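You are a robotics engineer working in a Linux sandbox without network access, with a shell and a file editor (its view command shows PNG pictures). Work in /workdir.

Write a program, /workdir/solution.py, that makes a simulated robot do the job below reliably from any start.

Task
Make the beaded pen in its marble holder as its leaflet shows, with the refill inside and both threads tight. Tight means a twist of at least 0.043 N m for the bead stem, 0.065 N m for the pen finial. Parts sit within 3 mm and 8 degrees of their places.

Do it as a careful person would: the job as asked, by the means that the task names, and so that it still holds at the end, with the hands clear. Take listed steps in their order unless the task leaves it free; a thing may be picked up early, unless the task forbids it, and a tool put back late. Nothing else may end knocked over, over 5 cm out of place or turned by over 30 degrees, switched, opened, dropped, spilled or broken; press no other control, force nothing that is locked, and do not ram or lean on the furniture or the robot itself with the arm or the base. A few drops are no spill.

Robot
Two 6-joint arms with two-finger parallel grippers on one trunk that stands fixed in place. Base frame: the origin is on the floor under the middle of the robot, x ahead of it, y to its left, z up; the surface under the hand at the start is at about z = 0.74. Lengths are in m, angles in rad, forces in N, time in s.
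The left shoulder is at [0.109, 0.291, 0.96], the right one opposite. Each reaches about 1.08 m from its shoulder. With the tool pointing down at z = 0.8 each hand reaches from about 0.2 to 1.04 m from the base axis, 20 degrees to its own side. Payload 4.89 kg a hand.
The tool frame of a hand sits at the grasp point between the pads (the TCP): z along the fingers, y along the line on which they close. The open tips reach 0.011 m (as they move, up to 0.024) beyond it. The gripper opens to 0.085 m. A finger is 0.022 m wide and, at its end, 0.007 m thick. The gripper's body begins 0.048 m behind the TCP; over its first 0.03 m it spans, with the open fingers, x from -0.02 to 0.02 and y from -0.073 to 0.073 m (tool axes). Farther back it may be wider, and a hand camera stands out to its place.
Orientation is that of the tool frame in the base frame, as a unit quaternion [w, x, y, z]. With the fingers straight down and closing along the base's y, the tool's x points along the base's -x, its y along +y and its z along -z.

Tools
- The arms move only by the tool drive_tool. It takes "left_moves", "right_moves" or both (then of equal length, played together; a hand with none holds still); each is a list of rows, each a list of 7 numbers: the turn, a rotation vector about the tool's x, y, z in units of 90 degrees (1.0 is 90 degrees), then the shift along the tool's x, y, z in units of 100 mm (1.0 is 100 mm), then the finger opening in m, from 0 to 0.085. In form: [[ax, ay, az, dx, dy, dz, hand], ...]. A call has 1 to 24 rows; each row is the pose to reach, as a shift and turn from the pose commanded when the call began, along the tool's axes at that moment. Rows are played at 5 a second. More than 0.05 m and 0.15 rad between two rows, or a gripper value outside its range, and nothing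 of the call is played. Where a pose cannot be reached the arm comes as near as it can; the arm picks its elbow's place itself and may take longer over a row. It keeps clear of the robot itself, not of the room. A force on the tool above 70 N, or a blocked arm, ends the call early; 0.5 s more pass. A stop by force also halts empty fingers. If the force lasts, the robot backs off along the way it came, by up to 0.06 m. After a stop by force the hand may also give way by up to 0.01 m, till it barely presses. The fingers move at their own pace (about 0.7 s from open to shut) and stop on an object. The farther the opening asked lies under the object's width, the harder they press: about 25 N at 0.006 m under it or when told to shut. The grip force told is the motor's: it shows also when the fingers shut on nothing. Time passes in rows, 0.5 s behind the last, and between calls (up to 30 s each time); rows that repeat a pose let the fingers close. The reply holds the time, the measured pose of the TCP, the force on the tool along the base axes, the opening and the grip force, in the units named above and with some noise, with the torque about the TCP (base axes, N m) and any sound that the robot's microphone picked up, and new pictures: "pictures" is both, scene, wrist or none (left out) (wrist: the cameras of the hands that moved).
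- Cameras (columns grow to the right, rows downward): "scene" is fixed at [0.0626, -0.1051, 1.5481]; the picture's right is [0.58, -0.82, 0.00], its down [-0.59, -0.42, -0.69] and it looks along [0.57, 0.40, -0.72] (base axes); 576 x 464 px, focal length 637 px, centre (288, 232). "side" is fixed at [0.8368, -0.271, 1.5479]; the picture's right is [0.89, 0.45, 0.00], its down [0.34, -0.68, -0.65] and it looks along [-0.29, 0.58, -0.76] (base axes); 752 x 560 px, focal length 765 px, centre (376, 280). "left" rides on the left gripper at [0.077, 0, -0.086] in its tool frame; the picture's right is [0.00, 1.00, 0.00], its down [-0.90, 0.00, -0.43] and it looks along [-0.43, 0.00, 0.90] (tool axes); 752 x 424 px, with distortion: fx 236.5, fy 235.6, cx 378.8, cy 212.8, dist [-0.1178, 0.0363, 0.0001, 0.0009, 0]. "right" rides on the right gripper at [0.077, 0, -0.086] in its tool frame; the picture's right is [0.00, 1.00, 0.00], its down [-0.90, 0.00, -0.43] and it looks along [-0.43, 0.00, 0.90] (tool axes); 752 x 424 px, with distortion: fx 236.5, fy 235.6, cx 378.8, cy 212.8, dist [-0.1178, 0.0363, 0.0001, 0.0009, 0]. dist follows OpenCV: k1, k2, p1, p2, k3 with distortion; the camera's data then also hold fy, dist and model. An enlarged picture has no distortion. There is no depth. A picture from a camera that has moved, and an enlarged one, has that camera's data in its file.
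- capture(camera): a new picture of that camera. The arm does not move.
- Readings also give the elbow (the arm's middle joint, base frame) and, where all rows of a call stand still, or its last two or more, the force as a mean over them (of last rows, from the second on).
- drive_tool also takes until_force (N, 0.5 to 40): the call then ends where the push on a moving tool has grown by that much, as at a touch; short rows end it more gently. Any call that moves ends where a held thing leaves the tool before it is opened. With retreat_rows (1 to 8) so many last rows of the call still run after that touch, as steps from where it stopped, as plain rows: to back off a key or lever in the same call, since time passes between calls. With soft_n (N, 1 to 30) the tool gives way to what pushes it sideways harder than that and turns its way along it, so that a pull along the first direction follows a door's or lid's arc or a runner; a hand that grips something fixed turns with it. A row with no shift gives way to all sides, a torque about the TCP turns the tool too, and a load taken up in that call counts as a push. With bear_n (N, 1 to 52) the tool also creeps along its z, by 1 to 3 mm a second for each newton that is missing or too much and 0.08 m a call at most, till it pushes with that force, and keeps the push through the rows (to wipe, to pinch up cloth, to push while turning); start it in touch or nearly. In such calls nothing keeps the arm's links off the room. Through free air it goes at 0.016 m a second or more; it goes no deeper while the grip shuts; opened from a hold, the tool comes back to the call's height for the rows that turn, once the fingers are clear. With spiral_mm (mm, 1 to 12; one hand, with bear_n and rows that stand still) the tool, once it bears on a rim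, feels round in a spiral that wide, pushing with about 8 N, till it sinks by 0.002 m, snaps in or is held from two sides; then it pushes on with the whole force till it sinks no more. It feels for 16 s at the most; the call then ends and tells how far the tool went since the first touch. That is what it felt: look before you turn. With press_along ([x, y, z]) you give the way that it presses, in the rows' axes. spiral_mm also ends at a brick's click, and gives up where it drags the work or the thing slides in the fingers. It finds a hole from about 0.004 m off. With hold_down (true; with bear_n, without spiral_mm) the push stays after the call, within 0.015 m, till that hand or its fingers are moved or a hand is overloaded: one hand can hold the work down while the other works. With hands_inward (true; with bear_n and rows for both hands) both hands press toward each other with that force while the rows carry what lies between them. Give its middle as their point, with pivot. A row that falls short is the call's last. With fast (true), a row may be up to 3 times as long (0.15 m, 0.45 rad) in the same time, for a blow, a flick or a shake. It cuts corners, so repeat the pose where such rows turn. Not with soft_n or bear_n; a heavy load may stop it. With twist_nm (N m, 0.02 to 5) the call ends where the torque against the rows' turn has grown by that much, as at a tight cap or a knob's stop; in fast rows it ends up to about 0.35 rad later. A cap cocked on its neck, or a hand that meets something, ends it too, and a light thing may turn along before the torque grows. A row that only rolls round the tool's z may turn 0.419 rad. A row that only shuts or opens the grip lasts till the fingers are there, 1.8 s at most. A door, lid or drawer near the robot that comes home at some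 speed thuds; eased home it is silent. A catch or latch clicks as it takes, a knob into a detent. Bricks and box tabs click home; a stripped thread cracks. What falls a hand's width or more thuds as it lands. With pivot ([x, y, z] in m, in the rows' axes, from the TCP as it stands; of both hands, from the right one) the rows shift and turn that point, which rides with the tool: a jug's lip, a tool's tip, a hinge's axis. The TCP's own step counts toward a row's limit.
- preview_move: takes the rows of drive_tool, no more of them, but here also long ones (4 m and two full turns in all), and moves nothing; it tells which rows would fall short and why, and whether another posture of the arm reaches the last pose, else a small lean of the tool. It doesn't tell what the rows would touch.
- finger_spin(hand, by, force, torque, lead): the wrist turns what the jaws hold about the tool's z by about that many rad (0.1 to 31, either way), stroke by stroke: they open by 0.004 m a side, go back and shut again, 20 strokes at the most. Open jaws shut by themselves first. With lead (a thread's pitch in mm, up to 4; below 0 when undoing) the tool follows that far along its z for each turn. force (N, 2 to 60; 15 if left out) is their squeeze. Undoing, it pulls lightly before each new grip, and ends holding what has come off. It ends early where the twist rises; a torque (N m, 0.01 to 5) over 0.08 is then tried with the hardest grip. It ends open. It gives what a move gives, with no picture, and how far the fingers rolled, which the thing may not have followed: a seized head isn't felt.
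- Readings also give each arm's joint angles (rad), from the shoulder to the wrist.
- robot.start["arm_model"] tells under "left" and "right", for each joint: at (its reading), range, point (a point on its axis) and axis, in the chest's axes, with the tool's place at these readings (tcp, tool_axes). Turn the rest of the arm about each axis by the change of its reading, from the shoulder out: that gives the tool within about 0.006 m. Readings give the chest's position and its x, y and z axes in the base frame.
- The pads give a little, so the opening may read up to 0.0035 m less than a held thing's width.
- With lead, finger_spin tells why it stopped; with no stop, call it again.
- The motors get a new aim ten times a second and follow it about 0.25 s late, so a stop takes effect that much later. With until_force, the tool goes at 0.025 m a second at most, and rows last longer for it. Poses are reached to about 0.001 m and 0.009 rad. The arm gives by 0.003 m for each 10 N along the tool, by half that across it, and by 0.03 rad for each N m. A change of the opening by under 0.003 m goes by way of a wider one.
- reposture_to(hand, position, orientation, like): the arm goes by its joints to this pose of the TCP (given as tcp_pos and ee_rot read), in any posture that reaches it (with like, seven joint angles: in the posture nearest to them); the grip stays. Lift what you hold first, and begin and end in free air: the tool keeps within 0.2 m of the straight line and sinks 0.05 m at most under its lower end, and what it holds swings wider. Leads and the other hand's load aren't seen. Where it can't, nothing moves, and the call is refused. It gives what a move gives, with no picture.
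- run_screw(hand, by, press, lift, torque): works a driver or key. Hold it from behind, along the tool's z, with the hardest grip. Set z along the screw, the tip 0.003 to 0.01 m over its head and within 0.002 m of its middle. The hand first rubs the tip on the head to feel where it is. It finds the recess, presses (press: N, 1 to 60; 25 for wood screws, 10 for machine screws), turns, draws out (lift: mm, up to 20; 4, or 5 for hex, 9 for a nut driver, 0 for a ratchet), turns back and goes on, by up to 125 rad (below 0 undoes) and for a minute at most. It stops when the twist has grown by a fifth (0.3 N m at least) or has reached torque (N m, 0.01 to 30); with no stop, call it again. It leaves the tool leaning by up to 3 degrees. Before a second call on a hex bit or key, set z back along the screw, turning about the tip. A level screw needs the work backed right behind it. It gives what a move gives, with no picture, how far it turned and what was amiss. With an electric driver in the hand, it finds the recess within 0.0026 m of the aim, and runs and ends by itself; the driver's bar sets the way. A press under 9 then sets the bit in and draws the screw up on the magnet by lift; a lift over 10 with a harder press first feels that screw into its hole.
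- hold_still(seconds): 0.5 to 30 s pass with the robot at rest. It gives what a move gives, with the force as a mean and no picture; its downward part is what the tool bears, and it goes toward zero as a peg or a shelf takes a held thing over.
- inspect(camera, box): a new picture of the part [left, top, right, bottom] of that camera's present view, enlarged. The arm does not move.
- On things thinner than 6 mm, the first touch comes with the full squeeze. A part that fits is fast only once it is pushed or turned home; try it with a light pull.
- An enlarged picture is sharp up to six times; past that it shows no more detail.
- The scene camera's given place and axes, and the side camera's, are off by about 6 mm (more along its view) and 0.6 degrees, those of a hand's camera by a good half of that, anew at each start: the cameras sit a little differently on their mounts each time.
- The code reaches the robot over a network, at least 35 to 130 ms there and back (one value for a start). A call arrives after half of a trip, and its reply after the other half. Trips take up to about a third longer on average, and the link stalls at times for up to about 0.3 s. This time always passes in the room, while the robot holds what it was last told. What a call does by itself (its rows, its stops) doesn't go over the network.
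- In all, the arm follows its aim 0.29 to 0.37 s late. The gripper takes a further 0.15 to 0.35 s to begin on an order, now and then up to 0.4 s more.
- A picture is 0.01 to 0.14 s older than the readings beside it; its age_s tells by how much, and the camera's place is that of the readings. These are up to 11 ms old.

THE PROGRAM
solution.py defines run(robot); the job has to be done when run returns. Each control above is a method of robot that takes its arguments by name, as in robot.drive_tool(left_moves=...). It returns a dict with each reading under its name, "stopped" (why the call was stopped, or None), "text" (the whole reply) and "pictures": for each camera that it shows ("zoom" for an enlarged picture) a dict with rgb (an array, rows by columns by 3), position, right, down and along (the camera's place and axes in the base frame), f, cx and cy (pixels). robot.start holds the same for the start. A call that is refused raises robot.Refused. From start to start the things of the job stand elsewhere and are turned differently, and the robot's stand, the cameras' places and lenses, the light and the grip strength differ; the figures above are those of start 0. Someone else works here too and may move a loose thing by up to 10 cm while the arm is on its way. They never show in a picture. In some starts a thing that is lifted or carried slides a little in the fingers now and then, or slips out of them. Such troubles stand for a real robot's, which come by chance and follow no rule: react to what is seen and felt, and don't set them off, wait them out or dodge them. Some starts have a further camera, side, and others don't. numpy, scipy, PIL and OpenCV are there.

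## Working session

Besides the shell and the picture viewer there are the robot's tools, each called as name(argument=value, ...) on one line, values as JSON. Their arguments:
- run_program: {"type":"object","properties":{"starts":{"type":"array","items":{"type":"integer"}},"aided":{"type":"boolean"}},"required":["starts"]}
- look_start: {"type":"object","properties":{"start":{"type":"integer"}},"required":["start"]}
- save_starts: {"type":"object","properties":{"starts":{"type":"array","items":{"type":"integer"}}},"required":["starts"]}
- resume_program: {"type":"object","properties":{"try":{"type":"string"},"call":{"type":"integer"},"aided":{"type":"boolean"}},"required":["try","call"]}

Start 0 reads:
time: 0.0
left_tcp_pos: [0.6331, 0.494, 1.0036]
left_ee_rot: [0.0, 0.0, 1.0, 0.0]
left_force: [0.4, -0.5, 0.5]
left_ft_torque: [0.04, 0.0, 0.02]
left_gripper_width: 0.0851
left_grasp_force: 0.0
left_joint angles: [-0.363, 0.218, 0.0, 1.689, 1.906, 1.571, -0.363]
left_elbow: [0.1489, 0.4456, 1.3745]
right_tcp_pos: [0.5522, -0.0964, 1.0007]
right_ee_rot: [0.0, 0.0, 1.0, 0.0]
right_force: [-1.4, 0.3, -0.1]
right_ft_torque: [0.04, -0.03, -0.03]
right_gripper_width: 0.0852
right_grasp_force: 0.1
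right_joint angles: [0.353, 0.246, 0.0, 1.662, 1.908, 1.571, 0.353]
right_elbow: [0.1558, -0.3802, 1.375]
chest position: [0.0002, -0.0002, 0.96]
chest axes: [[1.0, -0.0002, 0.0], [0.0002, 1.0, 0.0], [0.0, 0.0, 1.0]]
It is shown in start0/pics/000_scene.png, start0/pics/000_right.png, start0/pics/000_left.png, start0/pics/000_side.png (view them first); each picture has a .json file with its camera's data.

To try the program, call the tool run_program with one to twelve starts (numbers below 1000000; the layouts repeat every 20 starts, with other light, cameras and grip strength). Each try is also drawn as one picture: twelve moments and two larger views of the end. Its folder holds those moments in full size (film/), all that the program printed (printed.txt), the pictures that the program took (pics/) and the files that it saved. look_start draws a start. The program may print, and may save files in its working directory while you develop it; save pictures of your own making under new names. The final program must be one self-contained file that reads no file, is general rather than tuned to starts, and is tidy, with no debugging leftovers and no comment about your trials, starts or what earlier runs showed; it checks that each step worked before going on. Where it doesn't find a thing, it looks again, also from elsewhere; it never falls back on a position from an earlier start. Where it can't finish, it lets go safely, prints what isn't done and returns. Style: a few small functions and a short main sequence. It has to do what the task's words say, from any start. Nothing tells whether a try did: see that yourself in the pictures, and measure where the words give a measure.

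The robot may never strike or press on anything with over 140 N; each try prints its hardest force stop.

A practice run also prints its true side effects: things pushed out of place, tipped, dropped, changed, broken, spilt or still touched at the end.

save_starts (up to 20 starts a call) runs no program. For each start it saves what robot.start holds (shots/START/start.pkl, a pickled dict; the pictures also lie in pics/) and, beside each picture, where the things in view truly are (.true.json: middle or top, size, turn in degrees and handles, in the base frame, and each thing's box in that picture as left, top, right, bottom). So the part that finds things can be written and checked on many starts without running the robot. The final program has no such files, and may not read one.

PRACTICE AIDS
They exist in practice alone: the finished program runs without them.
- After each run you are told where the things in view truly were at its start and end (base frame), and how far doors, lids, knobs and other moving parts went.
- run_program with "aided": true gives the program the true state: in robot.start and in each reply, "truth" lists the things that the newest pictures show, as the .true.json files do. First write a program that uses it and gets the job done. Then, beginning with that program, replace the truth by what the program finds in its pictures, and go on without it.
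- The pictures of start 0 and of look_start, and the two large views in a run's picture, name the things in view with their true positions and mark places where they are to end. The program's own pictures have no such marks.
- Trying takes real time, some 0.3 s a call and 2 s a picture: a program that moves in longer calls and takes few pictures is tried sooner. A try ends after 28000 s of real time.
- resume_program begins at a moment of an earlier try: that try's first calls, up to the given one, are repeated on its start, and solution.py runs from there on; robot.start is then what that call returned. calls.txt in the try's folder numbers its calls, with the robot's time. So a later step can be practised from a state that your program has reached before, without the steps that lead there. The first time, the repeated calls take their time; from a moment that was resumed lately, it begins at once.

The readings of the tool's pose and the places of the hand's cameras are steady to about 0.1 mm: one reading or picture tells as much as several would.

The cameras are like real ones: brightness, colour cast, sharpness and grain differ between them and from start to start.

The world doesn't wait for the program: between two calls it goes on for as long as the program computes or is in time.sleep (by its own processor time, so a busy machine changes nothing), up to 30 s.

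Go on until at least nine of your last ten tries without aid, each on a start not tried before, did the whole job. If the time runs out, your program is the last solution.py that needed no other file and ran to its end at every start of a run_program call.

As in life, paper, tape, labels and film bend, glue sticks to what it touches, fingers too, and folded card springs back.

```bash
cd /workdir; ls -laR . | head -50; cat start0/pics/*.json
```

```text
.:
total 16
drwxr-xr-x  4 agent agent 4096 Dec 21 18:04 .
drwxr-xr-x 22 root  root  4096 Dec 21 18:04 ..
drwxr-xr-x  2 agent agent 4096 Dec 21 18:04 pics
drwxr-xr-x  3 agent agent 4096 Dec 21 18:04 start0

./pics:
total 8
drwxr-xr-x 2 agent agent 4096 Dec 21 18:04 .
drwxr-xr-x 4 agent agent 4096 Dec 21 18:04 ..

./start0:
total 12
drwxr-xr-x 3 agent agent 4096 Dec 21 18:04 .
drwxr-xr-x 4 agent agent 4096 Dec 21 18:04 ..
drwxr-xr-x 2 agent agent 4096 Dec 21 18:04 pics

./start0/pics:
total 1692
drwxr-xr-x 2 agent agent   4096 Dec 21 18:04 .
drwxr-xr-x 3 agent agent   4096 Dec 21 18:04 ..
-rw-r--r-- 1 agent agent    273 Jan  1  1970 000_left.json
-rw-r--r-- 1 agent agent 385861 Jan  1  1970 000_left.png
-rw-r--r-- 1 agent agent    272 Jan  1  1970 000_right.json
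-rw-r--r-- 1 agent agent 381331 Jan  1  1970 000_right.png
-rw-r--r-- 1 agent agent    198 Jan  1  1970 000_scene.json
-rw-r--r-- 1 agent agent 377269 Jan  1  1970 000_scene.png
-rw-r--r-- 1 agent agent    196 Jan  1  1970 000_side.json
-rw-r--r-- 1 agent agent 551868 Jan  1  1970 000_side.png
{"position": [0.5567, 0.4941, 1.09], "right": [0.0008, 1.0, -0.0005], "down": [0.9029, -0.0005, 0.4299], "along": [0.4299, -0.0008, -0.9029], "f": 236.5, "cx": 378.8, "cy": 212.8, "fy": 235.6, "dist": [-0.1178, 0.0363, 0.0001, 0.0009, 0], "model": "radial", "age_s": 0.048}{"position": [0.4767, -0.0955, 1.0864], "right": [0.0009, 1.0, -0.0009], "down": [0.9028, -0.0003, 0.43], "along": [0.43, -0.0011, -0.9028], "f": 236.5, "cx": 378.8, "cy": 212.8, "fy": 235.6, "dist": [-0.1178, 0.0363, 0.0001, 0.0009, 0], "model": "radial", "age_s": 0.037}{"position": [0.0626, -0.1051, 1.5481], "right": [0.5783, -0.8158, 0.0], "down": [-0.5869, -0.416, -0.6947], "along": [0.5668, 0.4017, -0.7193], "f": 637.4, "cx": 288.0, "cy": 232.0, "age_s": 0.025}{"position": [0.8368, -0.271, 1.5479], "right": [0.8927, 0.4507, 0.0], "down": [0.3428, -0.679, -0.6492], "along": [-0.2926, 0.5795, -0.7607], "f": 765.2, "cx": 376.0, "cy": 280.0, "age_s": 0.022}
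```

View /workdir/start0/pics/000_scene.png

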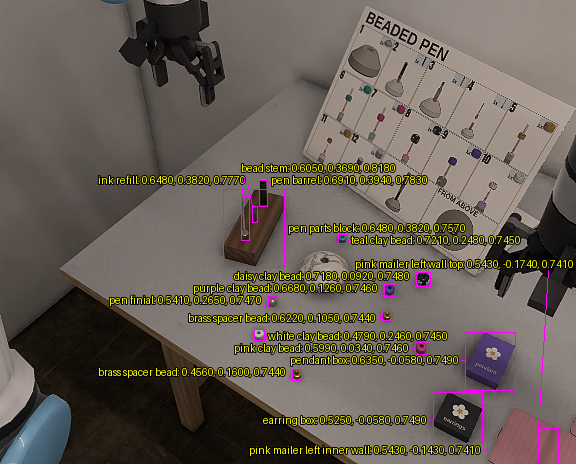

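View /workdir/start0/pics/000_right.png

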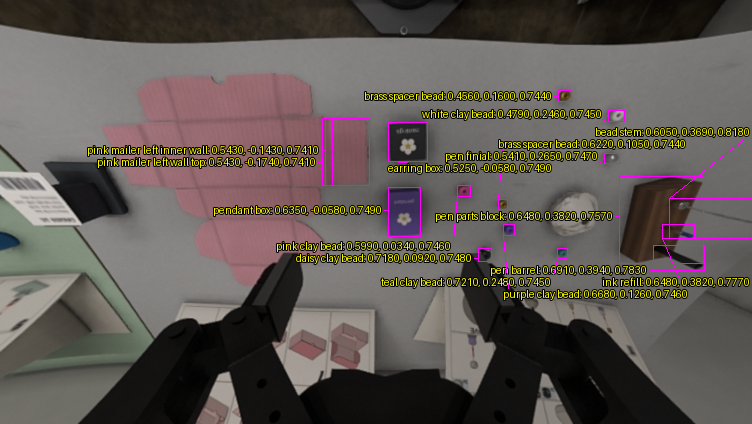

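View /workdir/start0/pics/000_left.png

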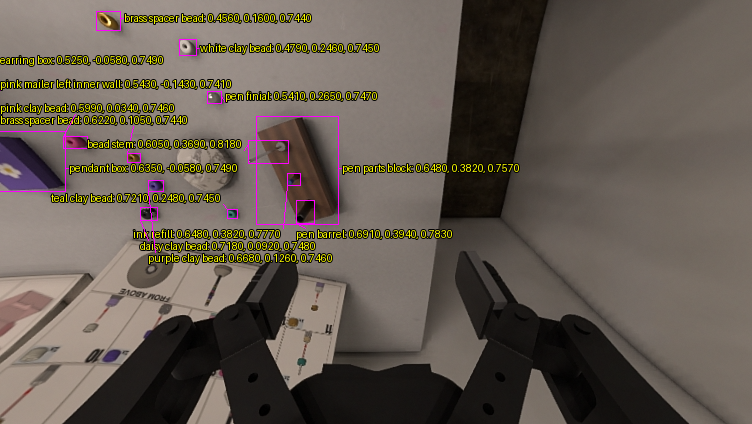

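View /workdir/start0/pics/000_side.png

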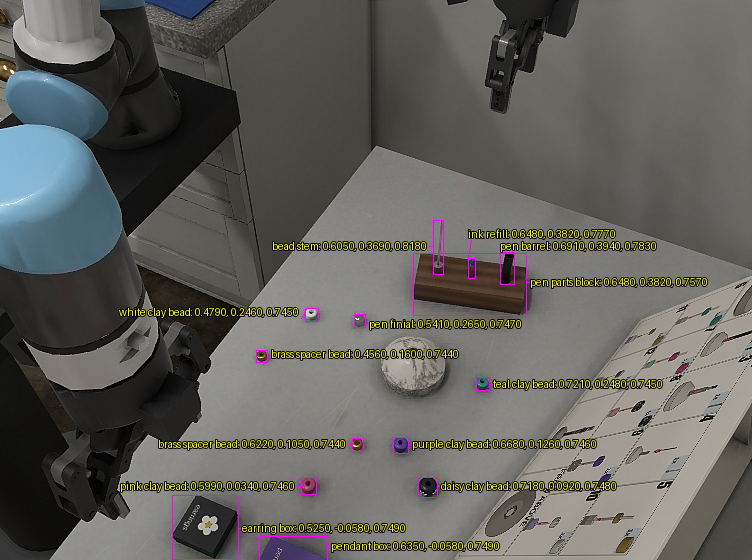

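save_starts(starts=[0,1,2,3,4,5,6,7,8,9,10,11,12,13,14,15,16,17,18,19])

```text
shots/0: start.pkl, pics/000_scene.true.json, pics/000_right.true.json, pics/000_left.true.json, pics/000_side.true.json
shots/1: start.pkl, pics/000_scene.true.json, pics/000_right.true.json, pics/000_left.true.json, pics/000_side.true.json
shots/2: start.pkl, pics/000_scene.true.json, pics/000_right.true.json, pics/000_left.true.json, pics/000_side.true.json
shots/3: start.pkl, pics/000_scene.true.json, pics/000_right.true.json, pics/000_left.true.json, pics/000_side.true.json
shots/4: start.pkl, pics/000_scene.true.json, pics/000_right.true.json, pics/000_left.true.json, pics/000_side.true.json
shots/5: start.pkl, pics/000_scene.true.json, pics/000_right.true.json, pics/000_left.true.json, pics/000_side.true.json
shots/6: start.pkl, pics/000_scene.true.json, pics/000_right.true.json, pics/000_left.true.json, pics/000_side.true.json
shots/7: start.pkl, pics/000_scene.true.json, pics/000_right.true.json, pics/000_left.true.json, pics/000_side.true.json
shots/8: start.pkl, pics/000_scene.true.json, pics/000_right.true.json, pics/000_left.true.json, pics/000_side.true.json
shots/9: start.pkl, pics/000_scene.true.json, pics/000_right.true.json, pics/000_left.true.json, pics/000_side.true.json
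shots/10: start.pkl, pics/000_scene.true.json, pics/000_right.true.json, pics/000_left.true.json, pics/000_side.true.json
shots/11: start.pkl, pics/000_scene.true.json, pics/000_right.true.json, pics/000_left.true.json, pics/000_side.true.json
shots/12: start.pkl, pics/000_scene.true.json, pics/000_right.true.json, pics/000_left.true.json, pics/000_side.true.json
shots/13: start.pkl, pics/000_scene.true.json, pics/000_right.true.json, pics/000_left.true.json, pics/000_side.true.json
shots/14: start.pkl, pics/000_scene.true.json, pics/000_right.true.json, pics/000_left.true.json, pics/000_side.true.json
shots/15: start.pkl, pics/000_scene.true.json, pics/000_right.true.json, pics/000_left.true.json, pics/000_side.true.json
shots/16: start.pkl, pics/000_scene.true.json, pics/000_right.true.json, pics/000_left.true.json, pics/000_side.true.json
shots/17: start.pkl, pics/000_scene.true.json, pics/000_right.true.json, pics/000_left.true.json, pics/000_side.true.json
shots/18: start.pkl, pics/000_scene.true.json, pics/000_right.true.json, pics/000_left.true.json, pics/000_side.true.json
shots/19: start.pkl, pics/000_scene.true.json, pics/000_right.true.json, pics/000_left.true.json, pics/000_side.true.json
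```

```bash
cd /workdir; ls -R shots | head -40; nproc; free -g; python3 -c "import cv2, scipy, numpy, PIL; print(cv2.__version__, scipy.__version__, numpy.__version__, PIL.__version__)"; python3 --version; pip list 2>/dev/null
```

```text
shots:
0
1
10
11
12
13
14
15
16
17
18
19
2
3
4
5
6
7
8
9

shots/0:
pics
start.pkl

shots/0/pics:
000_left.json
000_left.png
000_left.true.json
000_right.json
000_right.png
000_right.true.json
000_scene.json
000_scene.png
000_scene.true.json
000_side.json
000_side.png
000_side.true.json

2
               total        used        free      shared  buff/cache   available
Mem:               3           0           3           0           0           3
Swap:              0           0           0
4.12.0 1.16.1 2.3.5 12.3.0
Python 3.13.15
```

```bash
cd /workdir; python3 -c "
import pickle, json
s=pickle.load(open('shots/0/start.pkl','rb'))
for k,v in s.items():
    if k=='pictures':
        for c,p in v.items(): print(c, {a:(b.shape if a=='rgb' else b) for a,b in p.items()})
    else: print(k, ':', v)
"; cat shots/0/pics/000_scene.true.json; echo; cat shots/0/pics/000_left.true.json
```

```text
stopped : None
text : time: 0.0
left_tcp_pos: [0.6331, 0.494, 1.0036]
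left_ee_rot: [0.0, 0.0, 1.0, 0.0]
left_force: [0.4, -0.5, 0.5]
left_ft_torque: [0.04, 0.0, 0.02]
left_gripper_width: 0.0851
left_grasp_force: 0.0
left_joint angles: [-0.363, 0.218, 0.0, 1.689, 1.906, 1.571, -0.363]
left_elbow: [0.1489, 0.4456, 1.3745]
right_tcp_pos: [0.5522, -0.0964, 1.0007]
right_ee_rot: [0.0, 0.0, 1.0, 0.0]
right_force: [-1.4, 0.3, -0.1]
right_ft_torque: [0.04, -0.03, -0.03]
right_gripper_width: 0.0852
right_grasp_force: 0.1
right_joint angles: [0.353, 0.246, 0.0, 1.662, 1.908, 1.571, 0.353]
right_elbow: [0.1558, -0.3802, 1.375]
chest position: [0.0002, -0.0002, 0.96]
chest axes: [[1.0, -0.0002, 0.0], [0.0002, 1.0, 0.0], [0.0, 0.0, 1.0]]
time : 0.0
left_tcp_pos : [0.6331, 0.494, 1.0036]
left_ee_rot : [0.0, 0.0, 1.0, 0.0]
left_force : [0.4, -0.5, 0.5]
left_ft_torque : [0.04, 0.0, 0.02]
left_gripper_width : 0.0851
left_grasp_force : 0.0
left_joint angles : [-0.363, 0.218, 0.0, 1.689, 1.906, 1.571, -0.363]
left_elbow : [0.1489, 0.4456, 1.3745]
right_tcp_pos : [0.5522, -0.0964, 1.0007]
right_ee_rot : [0.0, 0.0, 1.0, 0.0]
right_force : [-1.4, 0.3, -0.1]
right_ft_torque : [0.04, -0.03, -0.03]
right_gripper_width : 0.0852
right_grasp_force : 0.1
right_joint angles : [0.353, 0.246, 0.0, 1.662, 1.908, 1.571, 0.353]
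right_elbow : [0.1558, -0.3802, 1.375]
chest position : [0.0002, -0.0002, 0.96]
chest axes : [[1.0, -0.0002, 0.0], [0.0002, 1.0, 0.0], [0.0, 0.0, 1.0]]
scene {'position': array([ 0.0626, -0.1051,  1.5481]), 'right': array([ 0.5783, -0.8158,  0.    ]), 'down': array([-0.5869, -0.416 , -0.6947]), 'along': array([ 0.5668,  0.4017, -0.7193]), 'f': 637.4, 'cx': 288.0, 'cy': 232.0, 'age_s': 0.025, 'rgb': (464, 576, 3)}
right {'position': array([ 0.4767, -0.0955,  1.0864]), 'right': array([ 9.e-04,  1.e+00, -9.e-04]), 'down': array([ 9.028e-01, -3.000e-04,  4.300e-01]), 'along': array([ 0.43  , -0.0011, -0.9028]), 'f': 236.5, 'cx': 378.8, 'cy': 212.8, 'fy': 235.6, 'dist': array([-1.178e-01,  3.630e-02,  1.000e-04,  9.000e-04,  0.000e+00]), 'model': 'radial', 'age_s': 0.037, 'rgb': (424, 752, 3)}
left {'position': array([0.5567, 0.4941, 1.09  ]), 'right': array([ 8.e-04,  1.e+00, -5.e-04]), 'down': array([ 9.029e-01, -5.000e-04,  4.299e-01]), 'along': array([ 4.299e-01, -8.000e-04, -9.029e-01]), 'f': 236.5, 'cx': 378.8, 'cy': 212.8, 'fy': 235.6, 'dist': array([-1.178e-01,  3.630e-02,  1.000e-04,  9.000e-04,  0.000e+00]), 'model': 'radial', 'age_s': 0.048, 'rgb': (424, 752, 3)}
side {'position': array([ 0.8368, -0.271 ,  1.5479]), 'right': array([0.8927, 0.4507, 0.    ]), 'down': array([ 0.3428, -0.679 , -0.6492]), 'along': array([-0.2926,  0.5795, -0.7607]), 'f': 765.2, 'cx': 376.0, 'cy': 280.0, 'age_s': 0.022, 'rgb': (560, 752, 3)}
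arm_model : {'left': {'at': [-0.3625, 0.21817, 0.0, 1.68861, 1.90677, 1.5708, -0.36268], 'range': [[-2.96706, 2.96706], [-1.65806, 1.95477], [0.0, 0.0], [0.03491, 2.86234], [-1.15192, 4.76475], [-2.96706, 2.96706], [-3.05433, 3.05433]], 'point': [[0.06, 0.42, 0.0], [0.1089, 0.291, 0.0], [0.1089, 0.291, 0.0], [0.1485, 0.4461, 0.4149], [0.4945, 0.5773, 0.2857], [0.5395, 0.4585, 0.2857], [0.633, 0.494, 0.1857]], 'axis': [[0.0, 0.0, -1.0], [-0.3546, 0.935, 0.0], [0.0, 0.0, 0.0], [-0.3546, 0.935, 0.0], [0.3546, -0.935, 0.0], [0.935, 0.3546, 0.0], [0.0, 0.0, 1.0]], 'slides': [False, False, False, False, False, False, False], 'tcp': [0.633, 0.494, 0.0437], 'tool_axes': [[-1.0, 0.0002, 0.0], [0.0002, 1.0, 0.0], [0.0, 0.0, -1.0]]}, 'right': {'at': [0.35203, 0.24627, 0.0, 1.66138, 1.90782, 1.5708, 0.35238], 'range': [[-2.96706, 2.96706], [-1.65806, 1.95477], [0.0, 0.0], [0.03491, 2.86234], [-1.15192, 4.76475], [-2.96706, 2.96706], [-3.05433, 3.05433]], 'point': [[0.06, -0.42, 0.0], [0.0124, -0.2905, 0.0], [0.0124, -0.2905, 0.0], [0.1549, -0.3777, 0.4122], [0.5021, -0.2501, 0.2826], [0.4584, -0.1309, 0.2826], [0.5522, -0.0964, 0.1826]], 'axis': [[0.0, 0.0, 1.0], [-0.3448, 0.9387, 0.0], [0.0, 0.0, 0.0], [-0.3448, 0.9387, 0.0], [0.3448, -0.9387, 0.0], [-0.9387, -0.3448, -0.0002], [0.0001, 0.0001, -1.0]], 'slides': [False, False, False, False, False, False, False], 'tcp': [0.5523, -0.0964, 0.0406], 'tool_axes': [[-1.0, 0.0003, -0.0001], [0.0003, 1.0, 0.0001], [0.0001, 0.0001, -1.0]]}}
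{"time_s": 0.0, "things": [{"name": "pen barrel", "centre": [0.691, 0.394, 0.783], "size": [0.012, 0.012, 0.078], "yaw": -74.0, "tilt": 0, "foot_top_z": [0.744, 0.822], "box": [259, 180, 267, 206]}, {"name": "ink refill", "centre": [0.648, 0.382, 0.777], "size": [0.006, 0.006, 0.055], "yaw": -74.0, "tilt": 0, "foot_top_z": [0.75, 0.805], "box": [252, 206, 257, 222]}, {"name": "brass spacer bead", "centre": [0.622, 0.105, 0.744], "size": [0.012, 0.012, 0.008], "yaw": 107.0, "tilt": 0, "foot_top_z": [0.74, 0.748], "box": [382, 311, 391, 320]}, {"name": "teal clay bead", "centre": [0.721, 0.248, 0.745], "size": [0.014, 0.014, 0.01], "yaw": 135.0, "tilt": 0, "foot_top_z": [0.74, 0.75], "box": [338, 234, 347, 243]}, {"name": "pink clay bead", "centre": [0.599, 0.034, 0.746], "size": [0.016, 0.016, 0.012], "yaw": 158.0, "tilt": 0, "foot_top_z": [0.74, 0.752], "box": [415, 342, 427, 354]}, {"name": "daisy clay bead", "centre": [0.718, 0.092, 0.748], "size": [0.018, 0.018, 0.016], "yaw": 82.0, "tilt": 0, "foot_top_z": [0.74, 0.756], "box": [416, 272, 430, 286]}, {"name": "purple clay bead", "centre": [0.668, 0.126, 0.746], "size": [0.016, 0.016, 0.012], "yaw": 6.0, "tilt": 0, "foot_top_z": [0.74, 0.752], "box": [384, 284, 395, 296]}, {"name": "white clay bead", "centre": [0.479, 0.246, 0.745], "size": [0.014, 0.014, 0.01], "yaw": 58.0, "tilt": 0, "foot_top_z": [0.74, 0.75], "box": [254, 329, 264, 340]}, {"name": "brass spacer bead", "centre": [0.456, 0.16, 0.744], "size": [0.012, 0.012, 0.008], "yaw": 58.0, "tilt": 0, "foot_top_z": [0.74, 0.748], "box": [292, 369, 301, 380]}, {"name": "bead stem", "centre": [0.605, 0.369, 0.818], "size": [0.013, 0.013, 0.103], "yaw": -74.0, "tilt": 0, "foot_top_z": [0.767, 0.87], "box": [241, 196, 249, 240]}, {"name": "pen finial", "centre": [0.541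, 0.265, 0.747], "size": [0.014, 0.014, 0.014], "yaw": -136.0, "tilt": 0, "foot_top_z": [0.74, 0.754], "box": [268, 296, 277, 307]}, {"name": "earring box", "centre": [0.525, -0.058, 0.749], "size": [0.05, 0.05, 0.018], "yaw": -86.0, "tilt": 0, "foot_top_z": [0.74, 0.758], "box": [433, 392, 482, 443]}, {"name": "pink mailer left inner wall", "centre": [0.543, -0.143, 0.741], "handles": [[0.543, -0.122, 0.741]], "moves": "turns", "axis": [1.0, 0.0, 0.0], "pivot": [0.543, -0.172, 0.741], "now": -0.0, "shut_open": [90.0, 0.0], "box": [487, 407, 555, 464]}, {"name": "pendant box", "centre": [0.635, -0.058, 0.749], "size": [0.048, 0.075, 0.018], "yaw": -86.0, "tilt": 0, "foot_top_z": [0.74, 0.758], "box": [465, 332, 515, 390]}, {"name": "pink mailer left wall top", "centre": [0.543, -0.174, 0.741], "moves": "turns", "axis": [1.0, 0.0, 0.0], "pivot": [0.543, -0.176, 0.741], "now": -0.0, "shut_open": [90.0, 0.0], "box": [538, 428, 558, 464]}, {"name": "pen parts block", "centre": [0.648, 0.382, 0.757], "size": [0.056, 0.144, 0.034], "yaw": -74.0, "tilt": 0, "foot_top_z": [0.74, 0.774], "box": [223, 189, 284, 267]}]}
{"time_s": 0.0, "things": [{"name": "pen barrel", "centre": [0.691, 0.394, 0.783], "size": [0.012, 0.012, 0.078], "yaw": -74.0, "tilt": 0, "foot_top_z": [0.744, 0.822], "box": [296, 200, 314, 223]}, {"name": "ink refill", "centre": [0.648, 0.382, 0.777], "size": [0.006, 0.006, 0.055], "yaw": -74.0, "tilt": 0, "foot_top_z": [0.75, 0.805], "box": [287, 173, 300, 185]}, {"name": "brass spacer bead", "centre": [0.622, 0.105, 0.744], "size": [0.012, 0.012, 0.008], "yaw": 107.0, "tilt": 0, "foot_top_z": [0.74, 0.748], "box": [127, 153, 140, 162]}, {"name": "teal clay bead", "centre": [0.721, 0.248, 0.745], "size": [0.014, 0.014, 0.01], "yaw": 135.0, "tilt": 0, "foot_top_z":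 [0.74, 0.75], "box": [227, 209, 237, 218]}, {"name": "pink clay bead", "centre": [0.599, 0.034, 0.746], "size": [0.016, 0.016, 0.012], "yaw": 158.0, "tilt": 0, "foot_top_z": [0.74, 0.752], "box": [63, 136, 87, 148]}, {"name": "daisy clay bead", "centre": [0.718, 0.092, 0.748], "size": [0.018, 0.018, 0.016], "yaw": 82.0, "tilt": 0, "foot_top_z": [0.74, 0.756], "box": [140, 207, 157, 220]}, {"name": "purple clay bead", "centre": [0.668, 0.126, 0.746], "size": [0.016, 0.016, 0.012], "yaw": 6.0, "tilt": 0, "foot_top_z": [0.74, 0.752], "box": [148, 180, 163, 191]}, {"name": "white clay bead", "centre": [0.479, 0.246, 0.745], "size": [0.014, 0.014, 0.01], "yaw": 58.0, "tilt": 0, "foot_top_z": [0.74, 0.75], "box": [179, 39, 196, 55]}, {"name": "brass spacer bead", "centre": [0.456, 0.16, 0.744], "size": [0.012, 0.012, 0.008], "yaw": 58.0, "tilt": 0, "foot_top_z": [0.74, 0.748], "box": [96, 11, 120, 30]}, {"name": "bead stem", "centre": [0.605, 0.369, 0.818], "size": [0.013, 0.013, 0.103], "yaw": -74.0, "tilt": 0, "foot_top_z": [0.767, 0.87], "box": [248, 140, 288, 163]}, {"name": "pen finial", "centre": [0.541, 0.265, 0.747], "size": [0.014, 0.014, 0.014], "yaw": -136.0, "tilt": 0, "foot_top_z": [0.74, 0.754], "box": [207, 91, 221, 103]}, {"name": "earring box", "centre": [0.525, -0.058, 0.749], "size": [0.05, 0.05, 0.018], "yaw": -86.0, "tilt": 0, "foot_top_z": [0.74, 0.758], "box": [-164, 18, -16, 99]}, {"name": "pink mailer left inner wall", "centre": [0.543, -0.143, 0.741], "handles": [[0.543, -0.122, 0.741]], "moves": "turns", "axis": [1.0, 0.0, 0.0], "pivot": [0.543, -0.172, 0.741], "now": -0.0, "shut_open": [90.0, 0.0], "box": [-142, 80, -80, 124]}, {"name": "pendant box", "centre": [0.635, -0.058, 0.749], "size": [0.048, 0.075, 0.018], "yaw": -86.0, "tilt": 0, "foot_top_z":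 [0.74, 0.758], "box": [-64, 131, 65, 191]}, {"name": "pink mailer left wall top", "centre": [0.543, -0.174, 0.741], "moves": "turns", "axis": [1.0, 0.0, 0.0], "pivot": [0.543, -0.176, 0.741], "now": -0.0, "shut_open": [90.0, 0.0]}, {"name": "pen parts block", "centre": [0.648, 0.382, 0.757], "size": [0.056, 0.144, 0.034], "yaw": -74.0, "tilt": 0, "foot_top_z": [0.74, 0.774], "box": [256, 116, 338, 224]}]}
```

```bash
cd /workdir; python3 -c "
from PIL import Image
ims=[Image.open(f'shots/{i}/pics/000_scene.png') for i in range(20)]
print([im.size for im in ims])
for k in range(4):
    W=Image.new('RGB',(576*3,464*2))
    for j,im in enumerate(ims[k*6:k*6+6]): W.paste(im,((j%3)*576,(j//3)*464))
    W.save(f'pics/scenes{k}.png')
"
```

```text
[(576, 464), (576, 464), (576, 464), (576, 464), (576, 464), (576, 464), (576, 464), (576, 464), (576, 464), (576, 464), (576, 464), (576, 464), (576, 464), (576, 464), (576, 464), (576, 464), (576, 464), (576, 464), (576, 464), (576, 464)]
```

View /workdir/pics/scenes0.png

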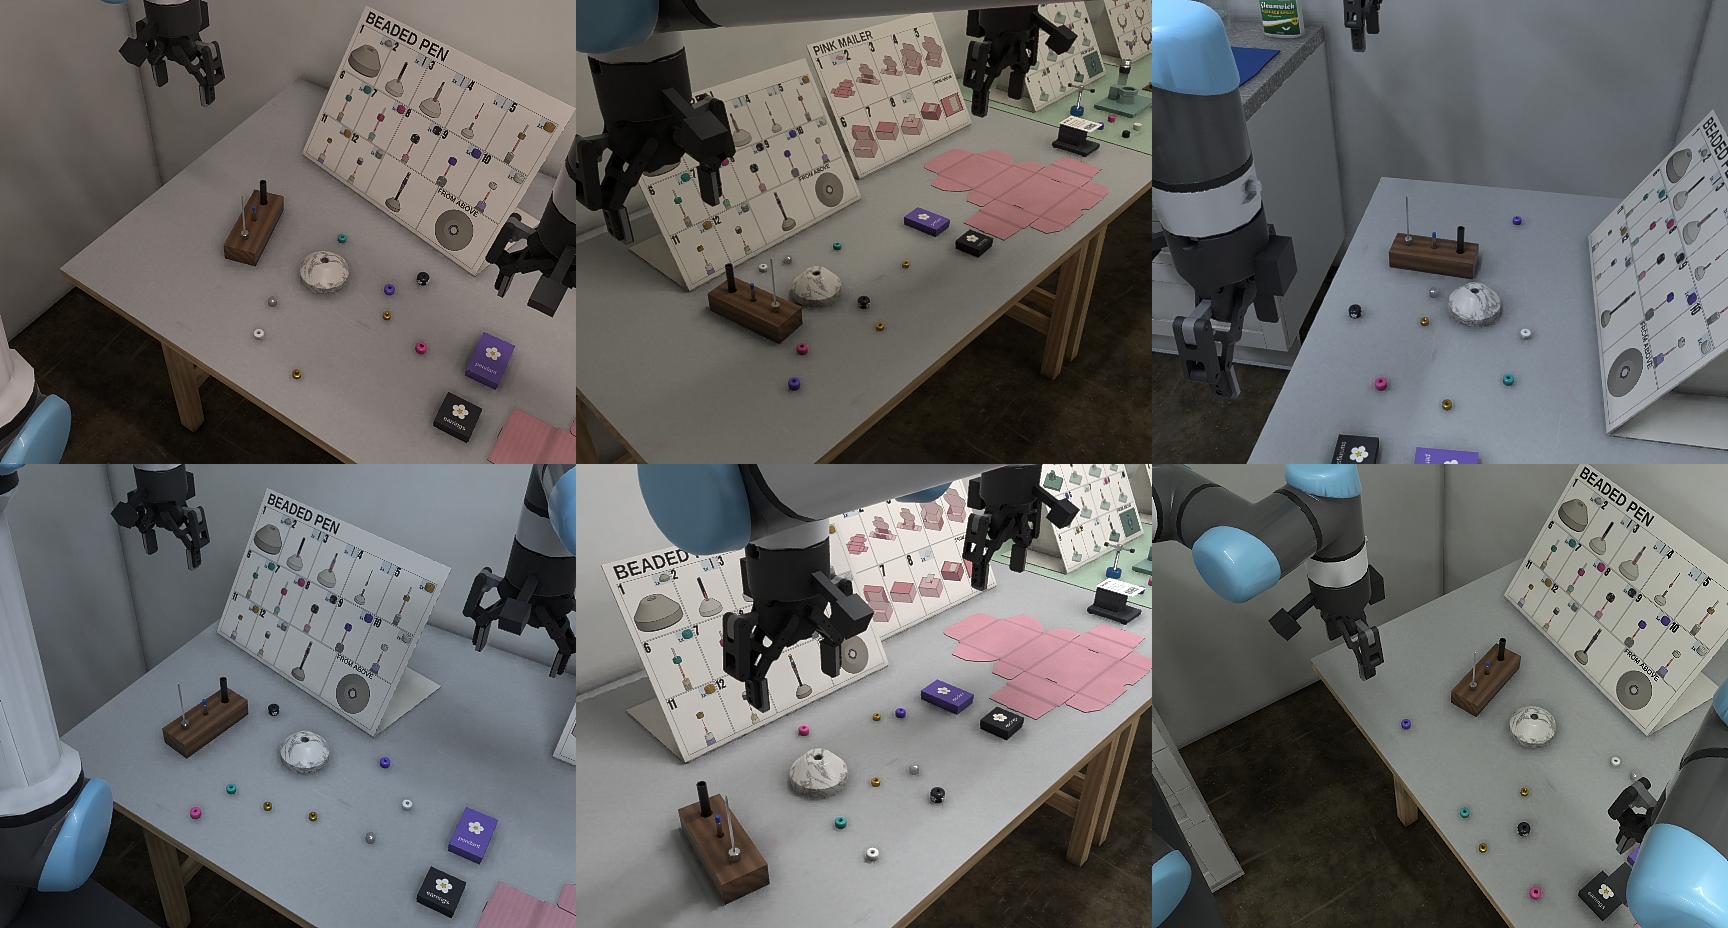

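View /workdir/pics/scenes1.png

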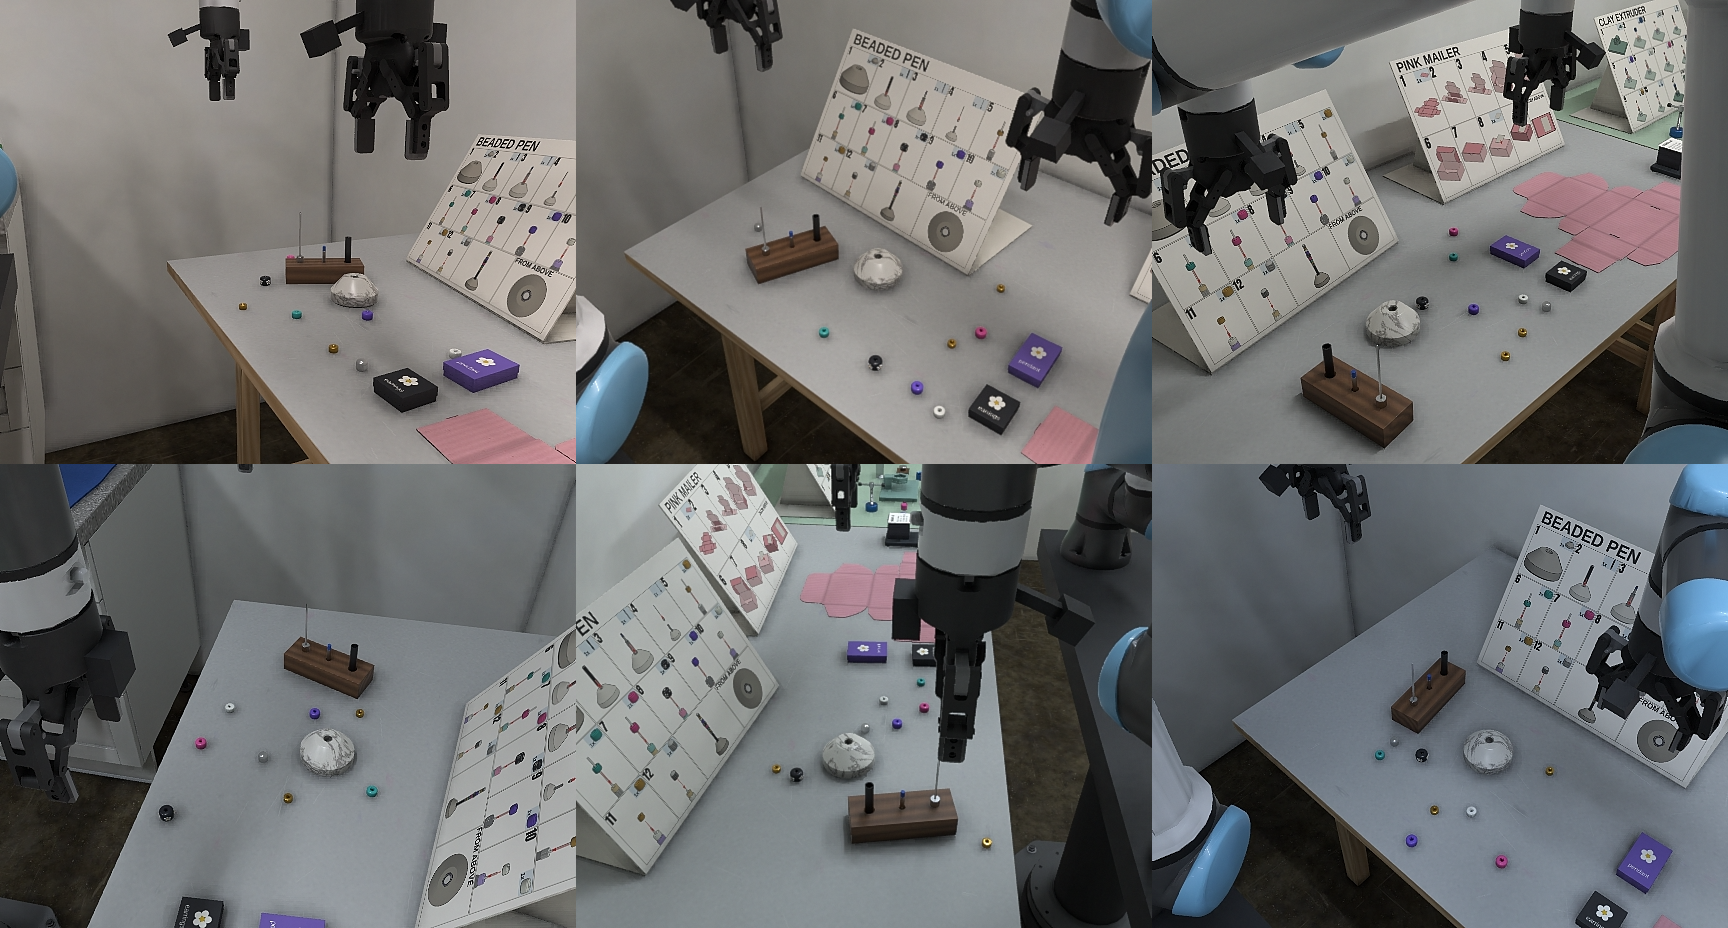

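```bash
cd /workdir; python3 -c "
import json,pickle,numpy as np
for i in range(20):
    T={}
    L=[]
    for c in ['scene','left','right','side']:
        try: t=json.load(open(f'shots/{i}/pics/000_{c}.true.json'))
        except: continue
        for x in t['things']:
            k=(x['name'],tuple(x['centre']))
            T[k]=x
    s=pickle.load(open(f'shots/{i}/start.pkl','rb'))
    print(i, s['left_tcp_pos'], s['right_tcp_pos'], s['chest position'], s['pictures']['scene']['position'], s['pictures']['scene']['f'], s['pictures']['left']['f'])
    print('   ', '; '.join(f\"{k[0].replace(' bead','').replace(' clay','').replace('pen ','')} {k[1][0]:.3f},{k[1][1]:.3f}\"+(f\" z{k[1][2]} yaw{x.get('yaw')}\" if 'block' in k[0] else '') for k,x in sorted(T.items()) if 'mailer' not in k[0] and ('bead' in k[0] or 'pen ' in k[0] or 'refill' in k[0])))
    if i==0: print(sorted(set(k[0] for k in T)))
"
```

```text
0 [0.6331, 0.494, 1.0036] [0.5522, -0.0964, 1.0007] [0.0002, -0.0002, 0.96] [ 0.0626 -0.1051  1.5481] 637.4 236.5
    bead stem 0.605,0.369; brass spacer 0.456,0.160; brass spacer 0.622,0.105; daisy 0.718,0.092; ink refill 0.648,0.382; barrel 0.691,0.394; finial 0.541,0.265; parts block 0.648,0.382 z0.757 yaw-74.0; pink 0.599,0.034; purple 0.668,0.126; teal 0.721,0.248; white 0.479,0.246
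['bead stem', 'brass spacer bead', 'daisy clay bead', 'earring box', 'ink refill', 'pen barrel', 'pen finial', 'pen parts block', 'pendant box', 'pink clay bead', 'pink mailer left inner wall', 'pink mailer left wall top', 'purple clay bead', 'teal clay bead', 'white clay bead']
1 [0.589, 0.5365, 1.0891] [0.5599, 0.0242, 1.063] [-0.0, 0.0001, 0.96] [0.1119 0.7775 1.3795] 637.4 236.5
    bead stem 0.718,0.330; brass spacer 0.601,0.225; brass spacer 0.678,0.072; daisy 0.656,0.202; ink refill 0.762,0.337; barrel 0.806,0.345; finial 0.838,0.205; pink 0.649,0.341; purple 0.606,0.395; teal 0.806,0.114; white 0.850,0.250
2 [0.6042, 0.5231, 1.0625] [0.6588, -0.1126, 0.9885] [-0.0002, 0.0, 0.9601] [ 0.8925 -0.4599  1.4008] 604.1 236.5
    bead stem 0.709,0.337; brass spacer 0.764,0.188; brass spacer 0.821,0.041; daisy 0.655,0.188; ink refill 0.754,0.334; barrel 0.798,0.332; finial 0.767,0.253; pink 0.728,0.059; purple 0.887,0.478; teal 0.898,0.096; white 0.917,0.186
3 [0.5874, 0.5243, 0.9967] [0.5959, -0.0363, 1.028] [0.0, -0.0, 0.9599] [-0.056  -0.1418  1.4941] 627.9 236.5
    bead stem 0.454,0.412; brass spacer 0.416,0.219; brass spacer 0.438,0.152; daisy 0.593,0.333; ink refill 0.499,0.406; barrel 0.543,0.400; finial 0.451,0.062; leaflet 0.772,0.343; parts block 0.499,0.406 z0.757 yaw-98.0; pink 0.344,0.299; purple 0.592,0.113; teal 0.411,0.285; white 0.535,0.045
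4 [0.5333, 0.3388, 0.9941] [0.5581, -0.0507, 0.9934] [-0.0, 0.0001, 0.9599] [0.1017 0.6752 1.323 ] 637.4 236.5
    bead stem 0.569,0.417; brass spacer 0.572,0.180; brass spacer 0.682,0.063; daisy 0.490,0.144; ink refill 0.613,0.408; marble holder 0.635,0.230; barrel 0.657,0.398; finial 0.551,0.122; parts block 0.613,0.407 z0.757 yaw-102.0; pink 0.735,0.172; purple 0.661,0.029; teal 0.548,0.271; white 0.480,0.282
5 [0.4756, 0.4091, 0.9902] [0.5554, -0.0757, 1.044] [0.0001, 0.0, 0.9601] [ 0.2305 -0.1625  1.6517] 636.3 236.5
    bead stem 0.689,0.393; brass spacer 0.530,0.152; brass spacer 0.644,0.190; daisy 0.599,0.139; ink refill 0.732,0.407; barrel 0.775,0.421; finial 0.812,0.109; pink 0.549,0.051; purple 0.560,0.413; teal 0.542,0.215; white 0.806,0.147
6 [0.5504, 0.517, 1.0821] [0.5599, -0.0282, 1.0149] [0.0003, -0.0001, 0.96] [ 0.245  -0.4846  1.0507] 521.6 236.5
    bead stem 0.650,0.368; brass spacer 0.500,0.267; brass spacer 0.558,0.073; daisy 0.577,0.364; ink refill 0.691,0.351; barrel 0.733,0.334; finial 0.565,0.015; pink 0.685,0.488; purple 0.659,0.150; teal 0.563,0.199; white 0.692,-0.007
7 [0.5614, 0.5242, 1.0922] [0.5603, 0.0253, 1.0809] [-0.0002, 0.0001, 0.96] [ 0.0189 -0.1567  1.4505] 637.4 236.5
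    bead stem 0.526,0.477; brass spacer 0.587,0.151; brass spacer 0.736,0.157; daisy 0.484,0.210; ink refill 0.567,0.459; barrel 0.609,0.442; finial 0.587,0.569; parts block 0.567,0.459 z0.757 yaw-113.0; pink 0.631,0.129; purple 0.489,0.140; teal 0.481,0.306; white 0.477,0.095
8 [0.6028, 0.4297, 0.9962] [0.5571, -0.0603, 1.0182] [0.0001, -0.0, 0.9601] [-0.0028  0.7167  1.3625] 637.4 236.5
    bead stem 0.456,0.362; brass spacer 0.424,0.160; brass spacer 0.439,0.102; daisy 0.595,0.160; ink refill 0.501,0.368; barrel 0.545,0.374; finial 0.450,0.028; parts block 0.501,0.368 z0.757 yaw-82.0; pink 0.713,-0.035; purple 0.528,0.113; teal 0.655,0.027; white 0.489,0.038
9 [0.5614, 0.5347, 1.0628] [0.5573, -0.0593, 1.0445] [-0.0001, 0.0001, 0.9598] [ 0.7883 -0.3641  1.4343] 605.4 236.5
    bead stem 0.668,0.430; brass spacer 0.693,0.141; brass spacer 0.774,0.326; daisy 0.537,0.082; ink refill 0.710,0.414; barrel 0.752,0.398; finial 0.643,0.206; pink 0.545,0.215; purple 0.704,0.310; teal 0.807,0.174; white 0.568,0.297
10 [0.4057, 0.5038, 1.0744] [0.5605, 0.0012, 1.0486] [0.0001, -0.0001, 0.9598] [0.4372 0.9263 1.4239] 629.0 236.5
    bead stem 0.403,0.337; brass spacer 0.331,0.372; brass spacer 0.642,0.262; daisy 0.608,0.275; ink refill 0.447,0.346; marble holder 0.535,0.230; barrel 0.491,0.355; finial 0.517,0.157; parts block 0.447,0.346 z0.757 yaw-78.0; pink 0.423,0.095; purple 0.466,0.141; teal 0.431,0.022; white 0.493,0.081
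11 [0.5595, 0.5284, 1.0568] [0.5605, 0.0091, 1.0307] [0.0001, 0.0001, 0.9599] [ 0.0575 -0.1444  1.5752] 637.4 236.5
    bead stem 0.563,0.375; brass spacer 0.448,0.221; brass spacer 0.626,0.136; daisy 0.508,0.305; ink refill 0.607,0.381; barrel 0.652,0.388; finial 0.499,0.358; parts block 0.607,0.381 z0.757 yaw-82.0; pink 0.450,0.092; purple 0.387,0.209; teal 0.463,0.356; white 0.483,0.178
12 [0.5274, 0.4326, 1.049] [0.5605, -0.0004, 1.0004] [-0.0, -0.0001, 0.9601] [-3.0000e-04  7.1280e-01  1.1337e+00] 637.4 236.5
    bead stem 0.595,0.416; brass spacer 0.660,0.329; brass spacer 0.725,0.143; daisy 0.502,0.229; ink refill 0.638,0.404; barrel 0.681,0.392; finial 0.514,0.182; parts block 0.638,0.404 z0.757 yaw-106.0; pink 0.548,0.291; purple 0.562,0.070; teal 0.692,0.332; white 0.628,0.101
13 [0.5051, 0.4566, 1.0327] [0.55, -0.1077, 1.0705] [-0.0, 0.0001, 0.9599] [ 0.522  -0.491   1.3102] 596.8 236.5
    bead stem 0.706,0.386; brass spacer 0.621,0.303; brass spacer 0.803,0.229; daisy 0.586,0.079; ink refill 0.745,0.408; barrel 0.784,0.431; finial 0.660,0.204; pink 0.726,0.124; purple 0.703,0.042; teal 0.619,0.241; white 0.534,0.020
14 [0.417, 0.4883, 1.0033] [0.4737, 0.024, 1.0926] [0.0, -0.0003, 0.9599] [0.4089 0.9327 1.3142] 637.4 236.5
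    bead stem 0.568,0.447; brass spacer 0.567,0.240; brass spacer 0.728,0.379; daisy 0.614,0.247; ink refill 0.613,0.451; barrel 0.658,0.454; finial 0.502,0.097; parts block 0.613,0.451 z0.757 yaw-86.0; pink 0.799,0.292; purple 0.671,0.359; teal 0.519,0.146; white 0.736,0.411
15 [0.5231, 0.4669, 1.0518] [0.5588, -0.0423, 1.0687] [0.0001, 0.0002, 0.9601] [0.4111 0.8834 1.3144] 555.7 236.5
    bead stem 0.587,0.381; brass spacer 0.586,0.009; brass spacer 0.631,0.145; daisy 0.624,0.103; ink refill 0.628,0.363; barrel 0.669,0.345; finial 0.558,0.076; parts block 0.628,0.363 z0.757 yaw-114.0; pink 0.769,0.232; purple 0.565,0.260; teal 0.570,0.208; white 0.490,0.133
16 [0.576, 0.4059, 1.0401] [0.5556, -0.0754, 1.0411] [-0.0, 0.0002, 0.96] [0.147  0.6885 1.3254] 616.0 236.5
    bead stem 0.589,0.360; brass spacer 0.561,0.108; brass spacer 0.616,0.033; daisy 0.566,0.295; ink refill 0.629,0.381; barrel 0.668,0.403; finial 0.738,0.153; parts block 0.629,0.381 z0.757 yaw-62.0; pink 0.571,0.153; purple 0.777,0.099; teal 0.664,0.142; white 0.809,0.152
17 [0.3585, 0.4887, 1.0285] [0.4732, 0.0338, 1.0771] [0.0, 0.0002, 0.9599] [0.2398 0.9252 1.3668] 637.4 236.5
    bead stem 0.493,0.489; brass spacer 0.396,0.323; brass spacer 0.512,0.381; daisy 0.657,0.246; ink refill 0.537,0.496; barrel 0.582,0.503; finial 0.493,0.194; parts block 0.537,0.496 z0.757 yaw-81.0; pink 0.669,0.333; purple 0.506,0.286; teal 0.469,0.282; white 0.580,0.208
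18 [0.531, 0.4955, 1.0614] [0.5603, -0.0002, 1.059] [0.0001, -0.0001, 0.96] [ 0.3508 -0.3647  1.2849] 637.4 236.5
    bead stem 0.592,0.321; brass spacer 0.620,0.063; brass spacer 0.740,0.299; daisy 0.473,0.166; ink refill 0.637,0.329; barrel 0.681,0.337; finial 0.523,0.261; parts block 0.637,0.329 z0.757 yaw-80.0; pink 0.559,0.164; purple 0.673,0.076; teal 0.492,0.350; white 0.568,0.078
19 [0.6338, 0.4702, 1.0595] [0.5605, 0.0021, 1.0215] [-0.0001, -0.0, 0.9598] [0.1354 0.7759 1.3251] 596.0 236.5
    bead stem 0.587,0.371; brass spacer 0.629,0.308; brass spacer 0.631,0.077; daisy 0.601,0.151; ink refill 0.632,0.378; barrel 0.676,0.384; finial 0.603,0.110; parts block 0.632,0.378 z0.757 yaw-82.0; pink 0.635,0.112; purple 0.690,0.297; teal 0.554,0.038; white 0.474,0.122
```

```bash
cd /workdir; cat > solution.py <<'E'
import numpy as np
def run(robot):
    r=robot.inspect(camera='scene', box=[300,0,576,280])
    print(r['text'])
    print({k:(v.shape if k=='rgb' else v) for k,v in r['pictures']['zoom'].items()})
    robot.inspect(camera='scene', box=[330,20,450,130])
    robot.inspect(camera='scene', box=[420,60,570,170])
    robot.inspect(camera='scene', box=[300,80,420,190])
    robot.inspect(camera='scene', box=[370,120,540,260])
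    robot.inspect(camera='scene', box=[215,170,315,270])
    robot.inspect(camera='scene', box=[260,220,360,320])
    robot.inspect(camera='side', box=[400,200,540,320])
    robot.inspect(camera='side', box=[290,290,500,410])
    r=robot.inspect(camera='left', box=[240,100,360,230])
    print(r['text'])
    print({k:(v.shape if k=='rgb' else v) for k,v in r['pictures']['zoom'].items()})
    print(r.keys())
    print(r.get('truth'))
E
```

```text
(no output)
```

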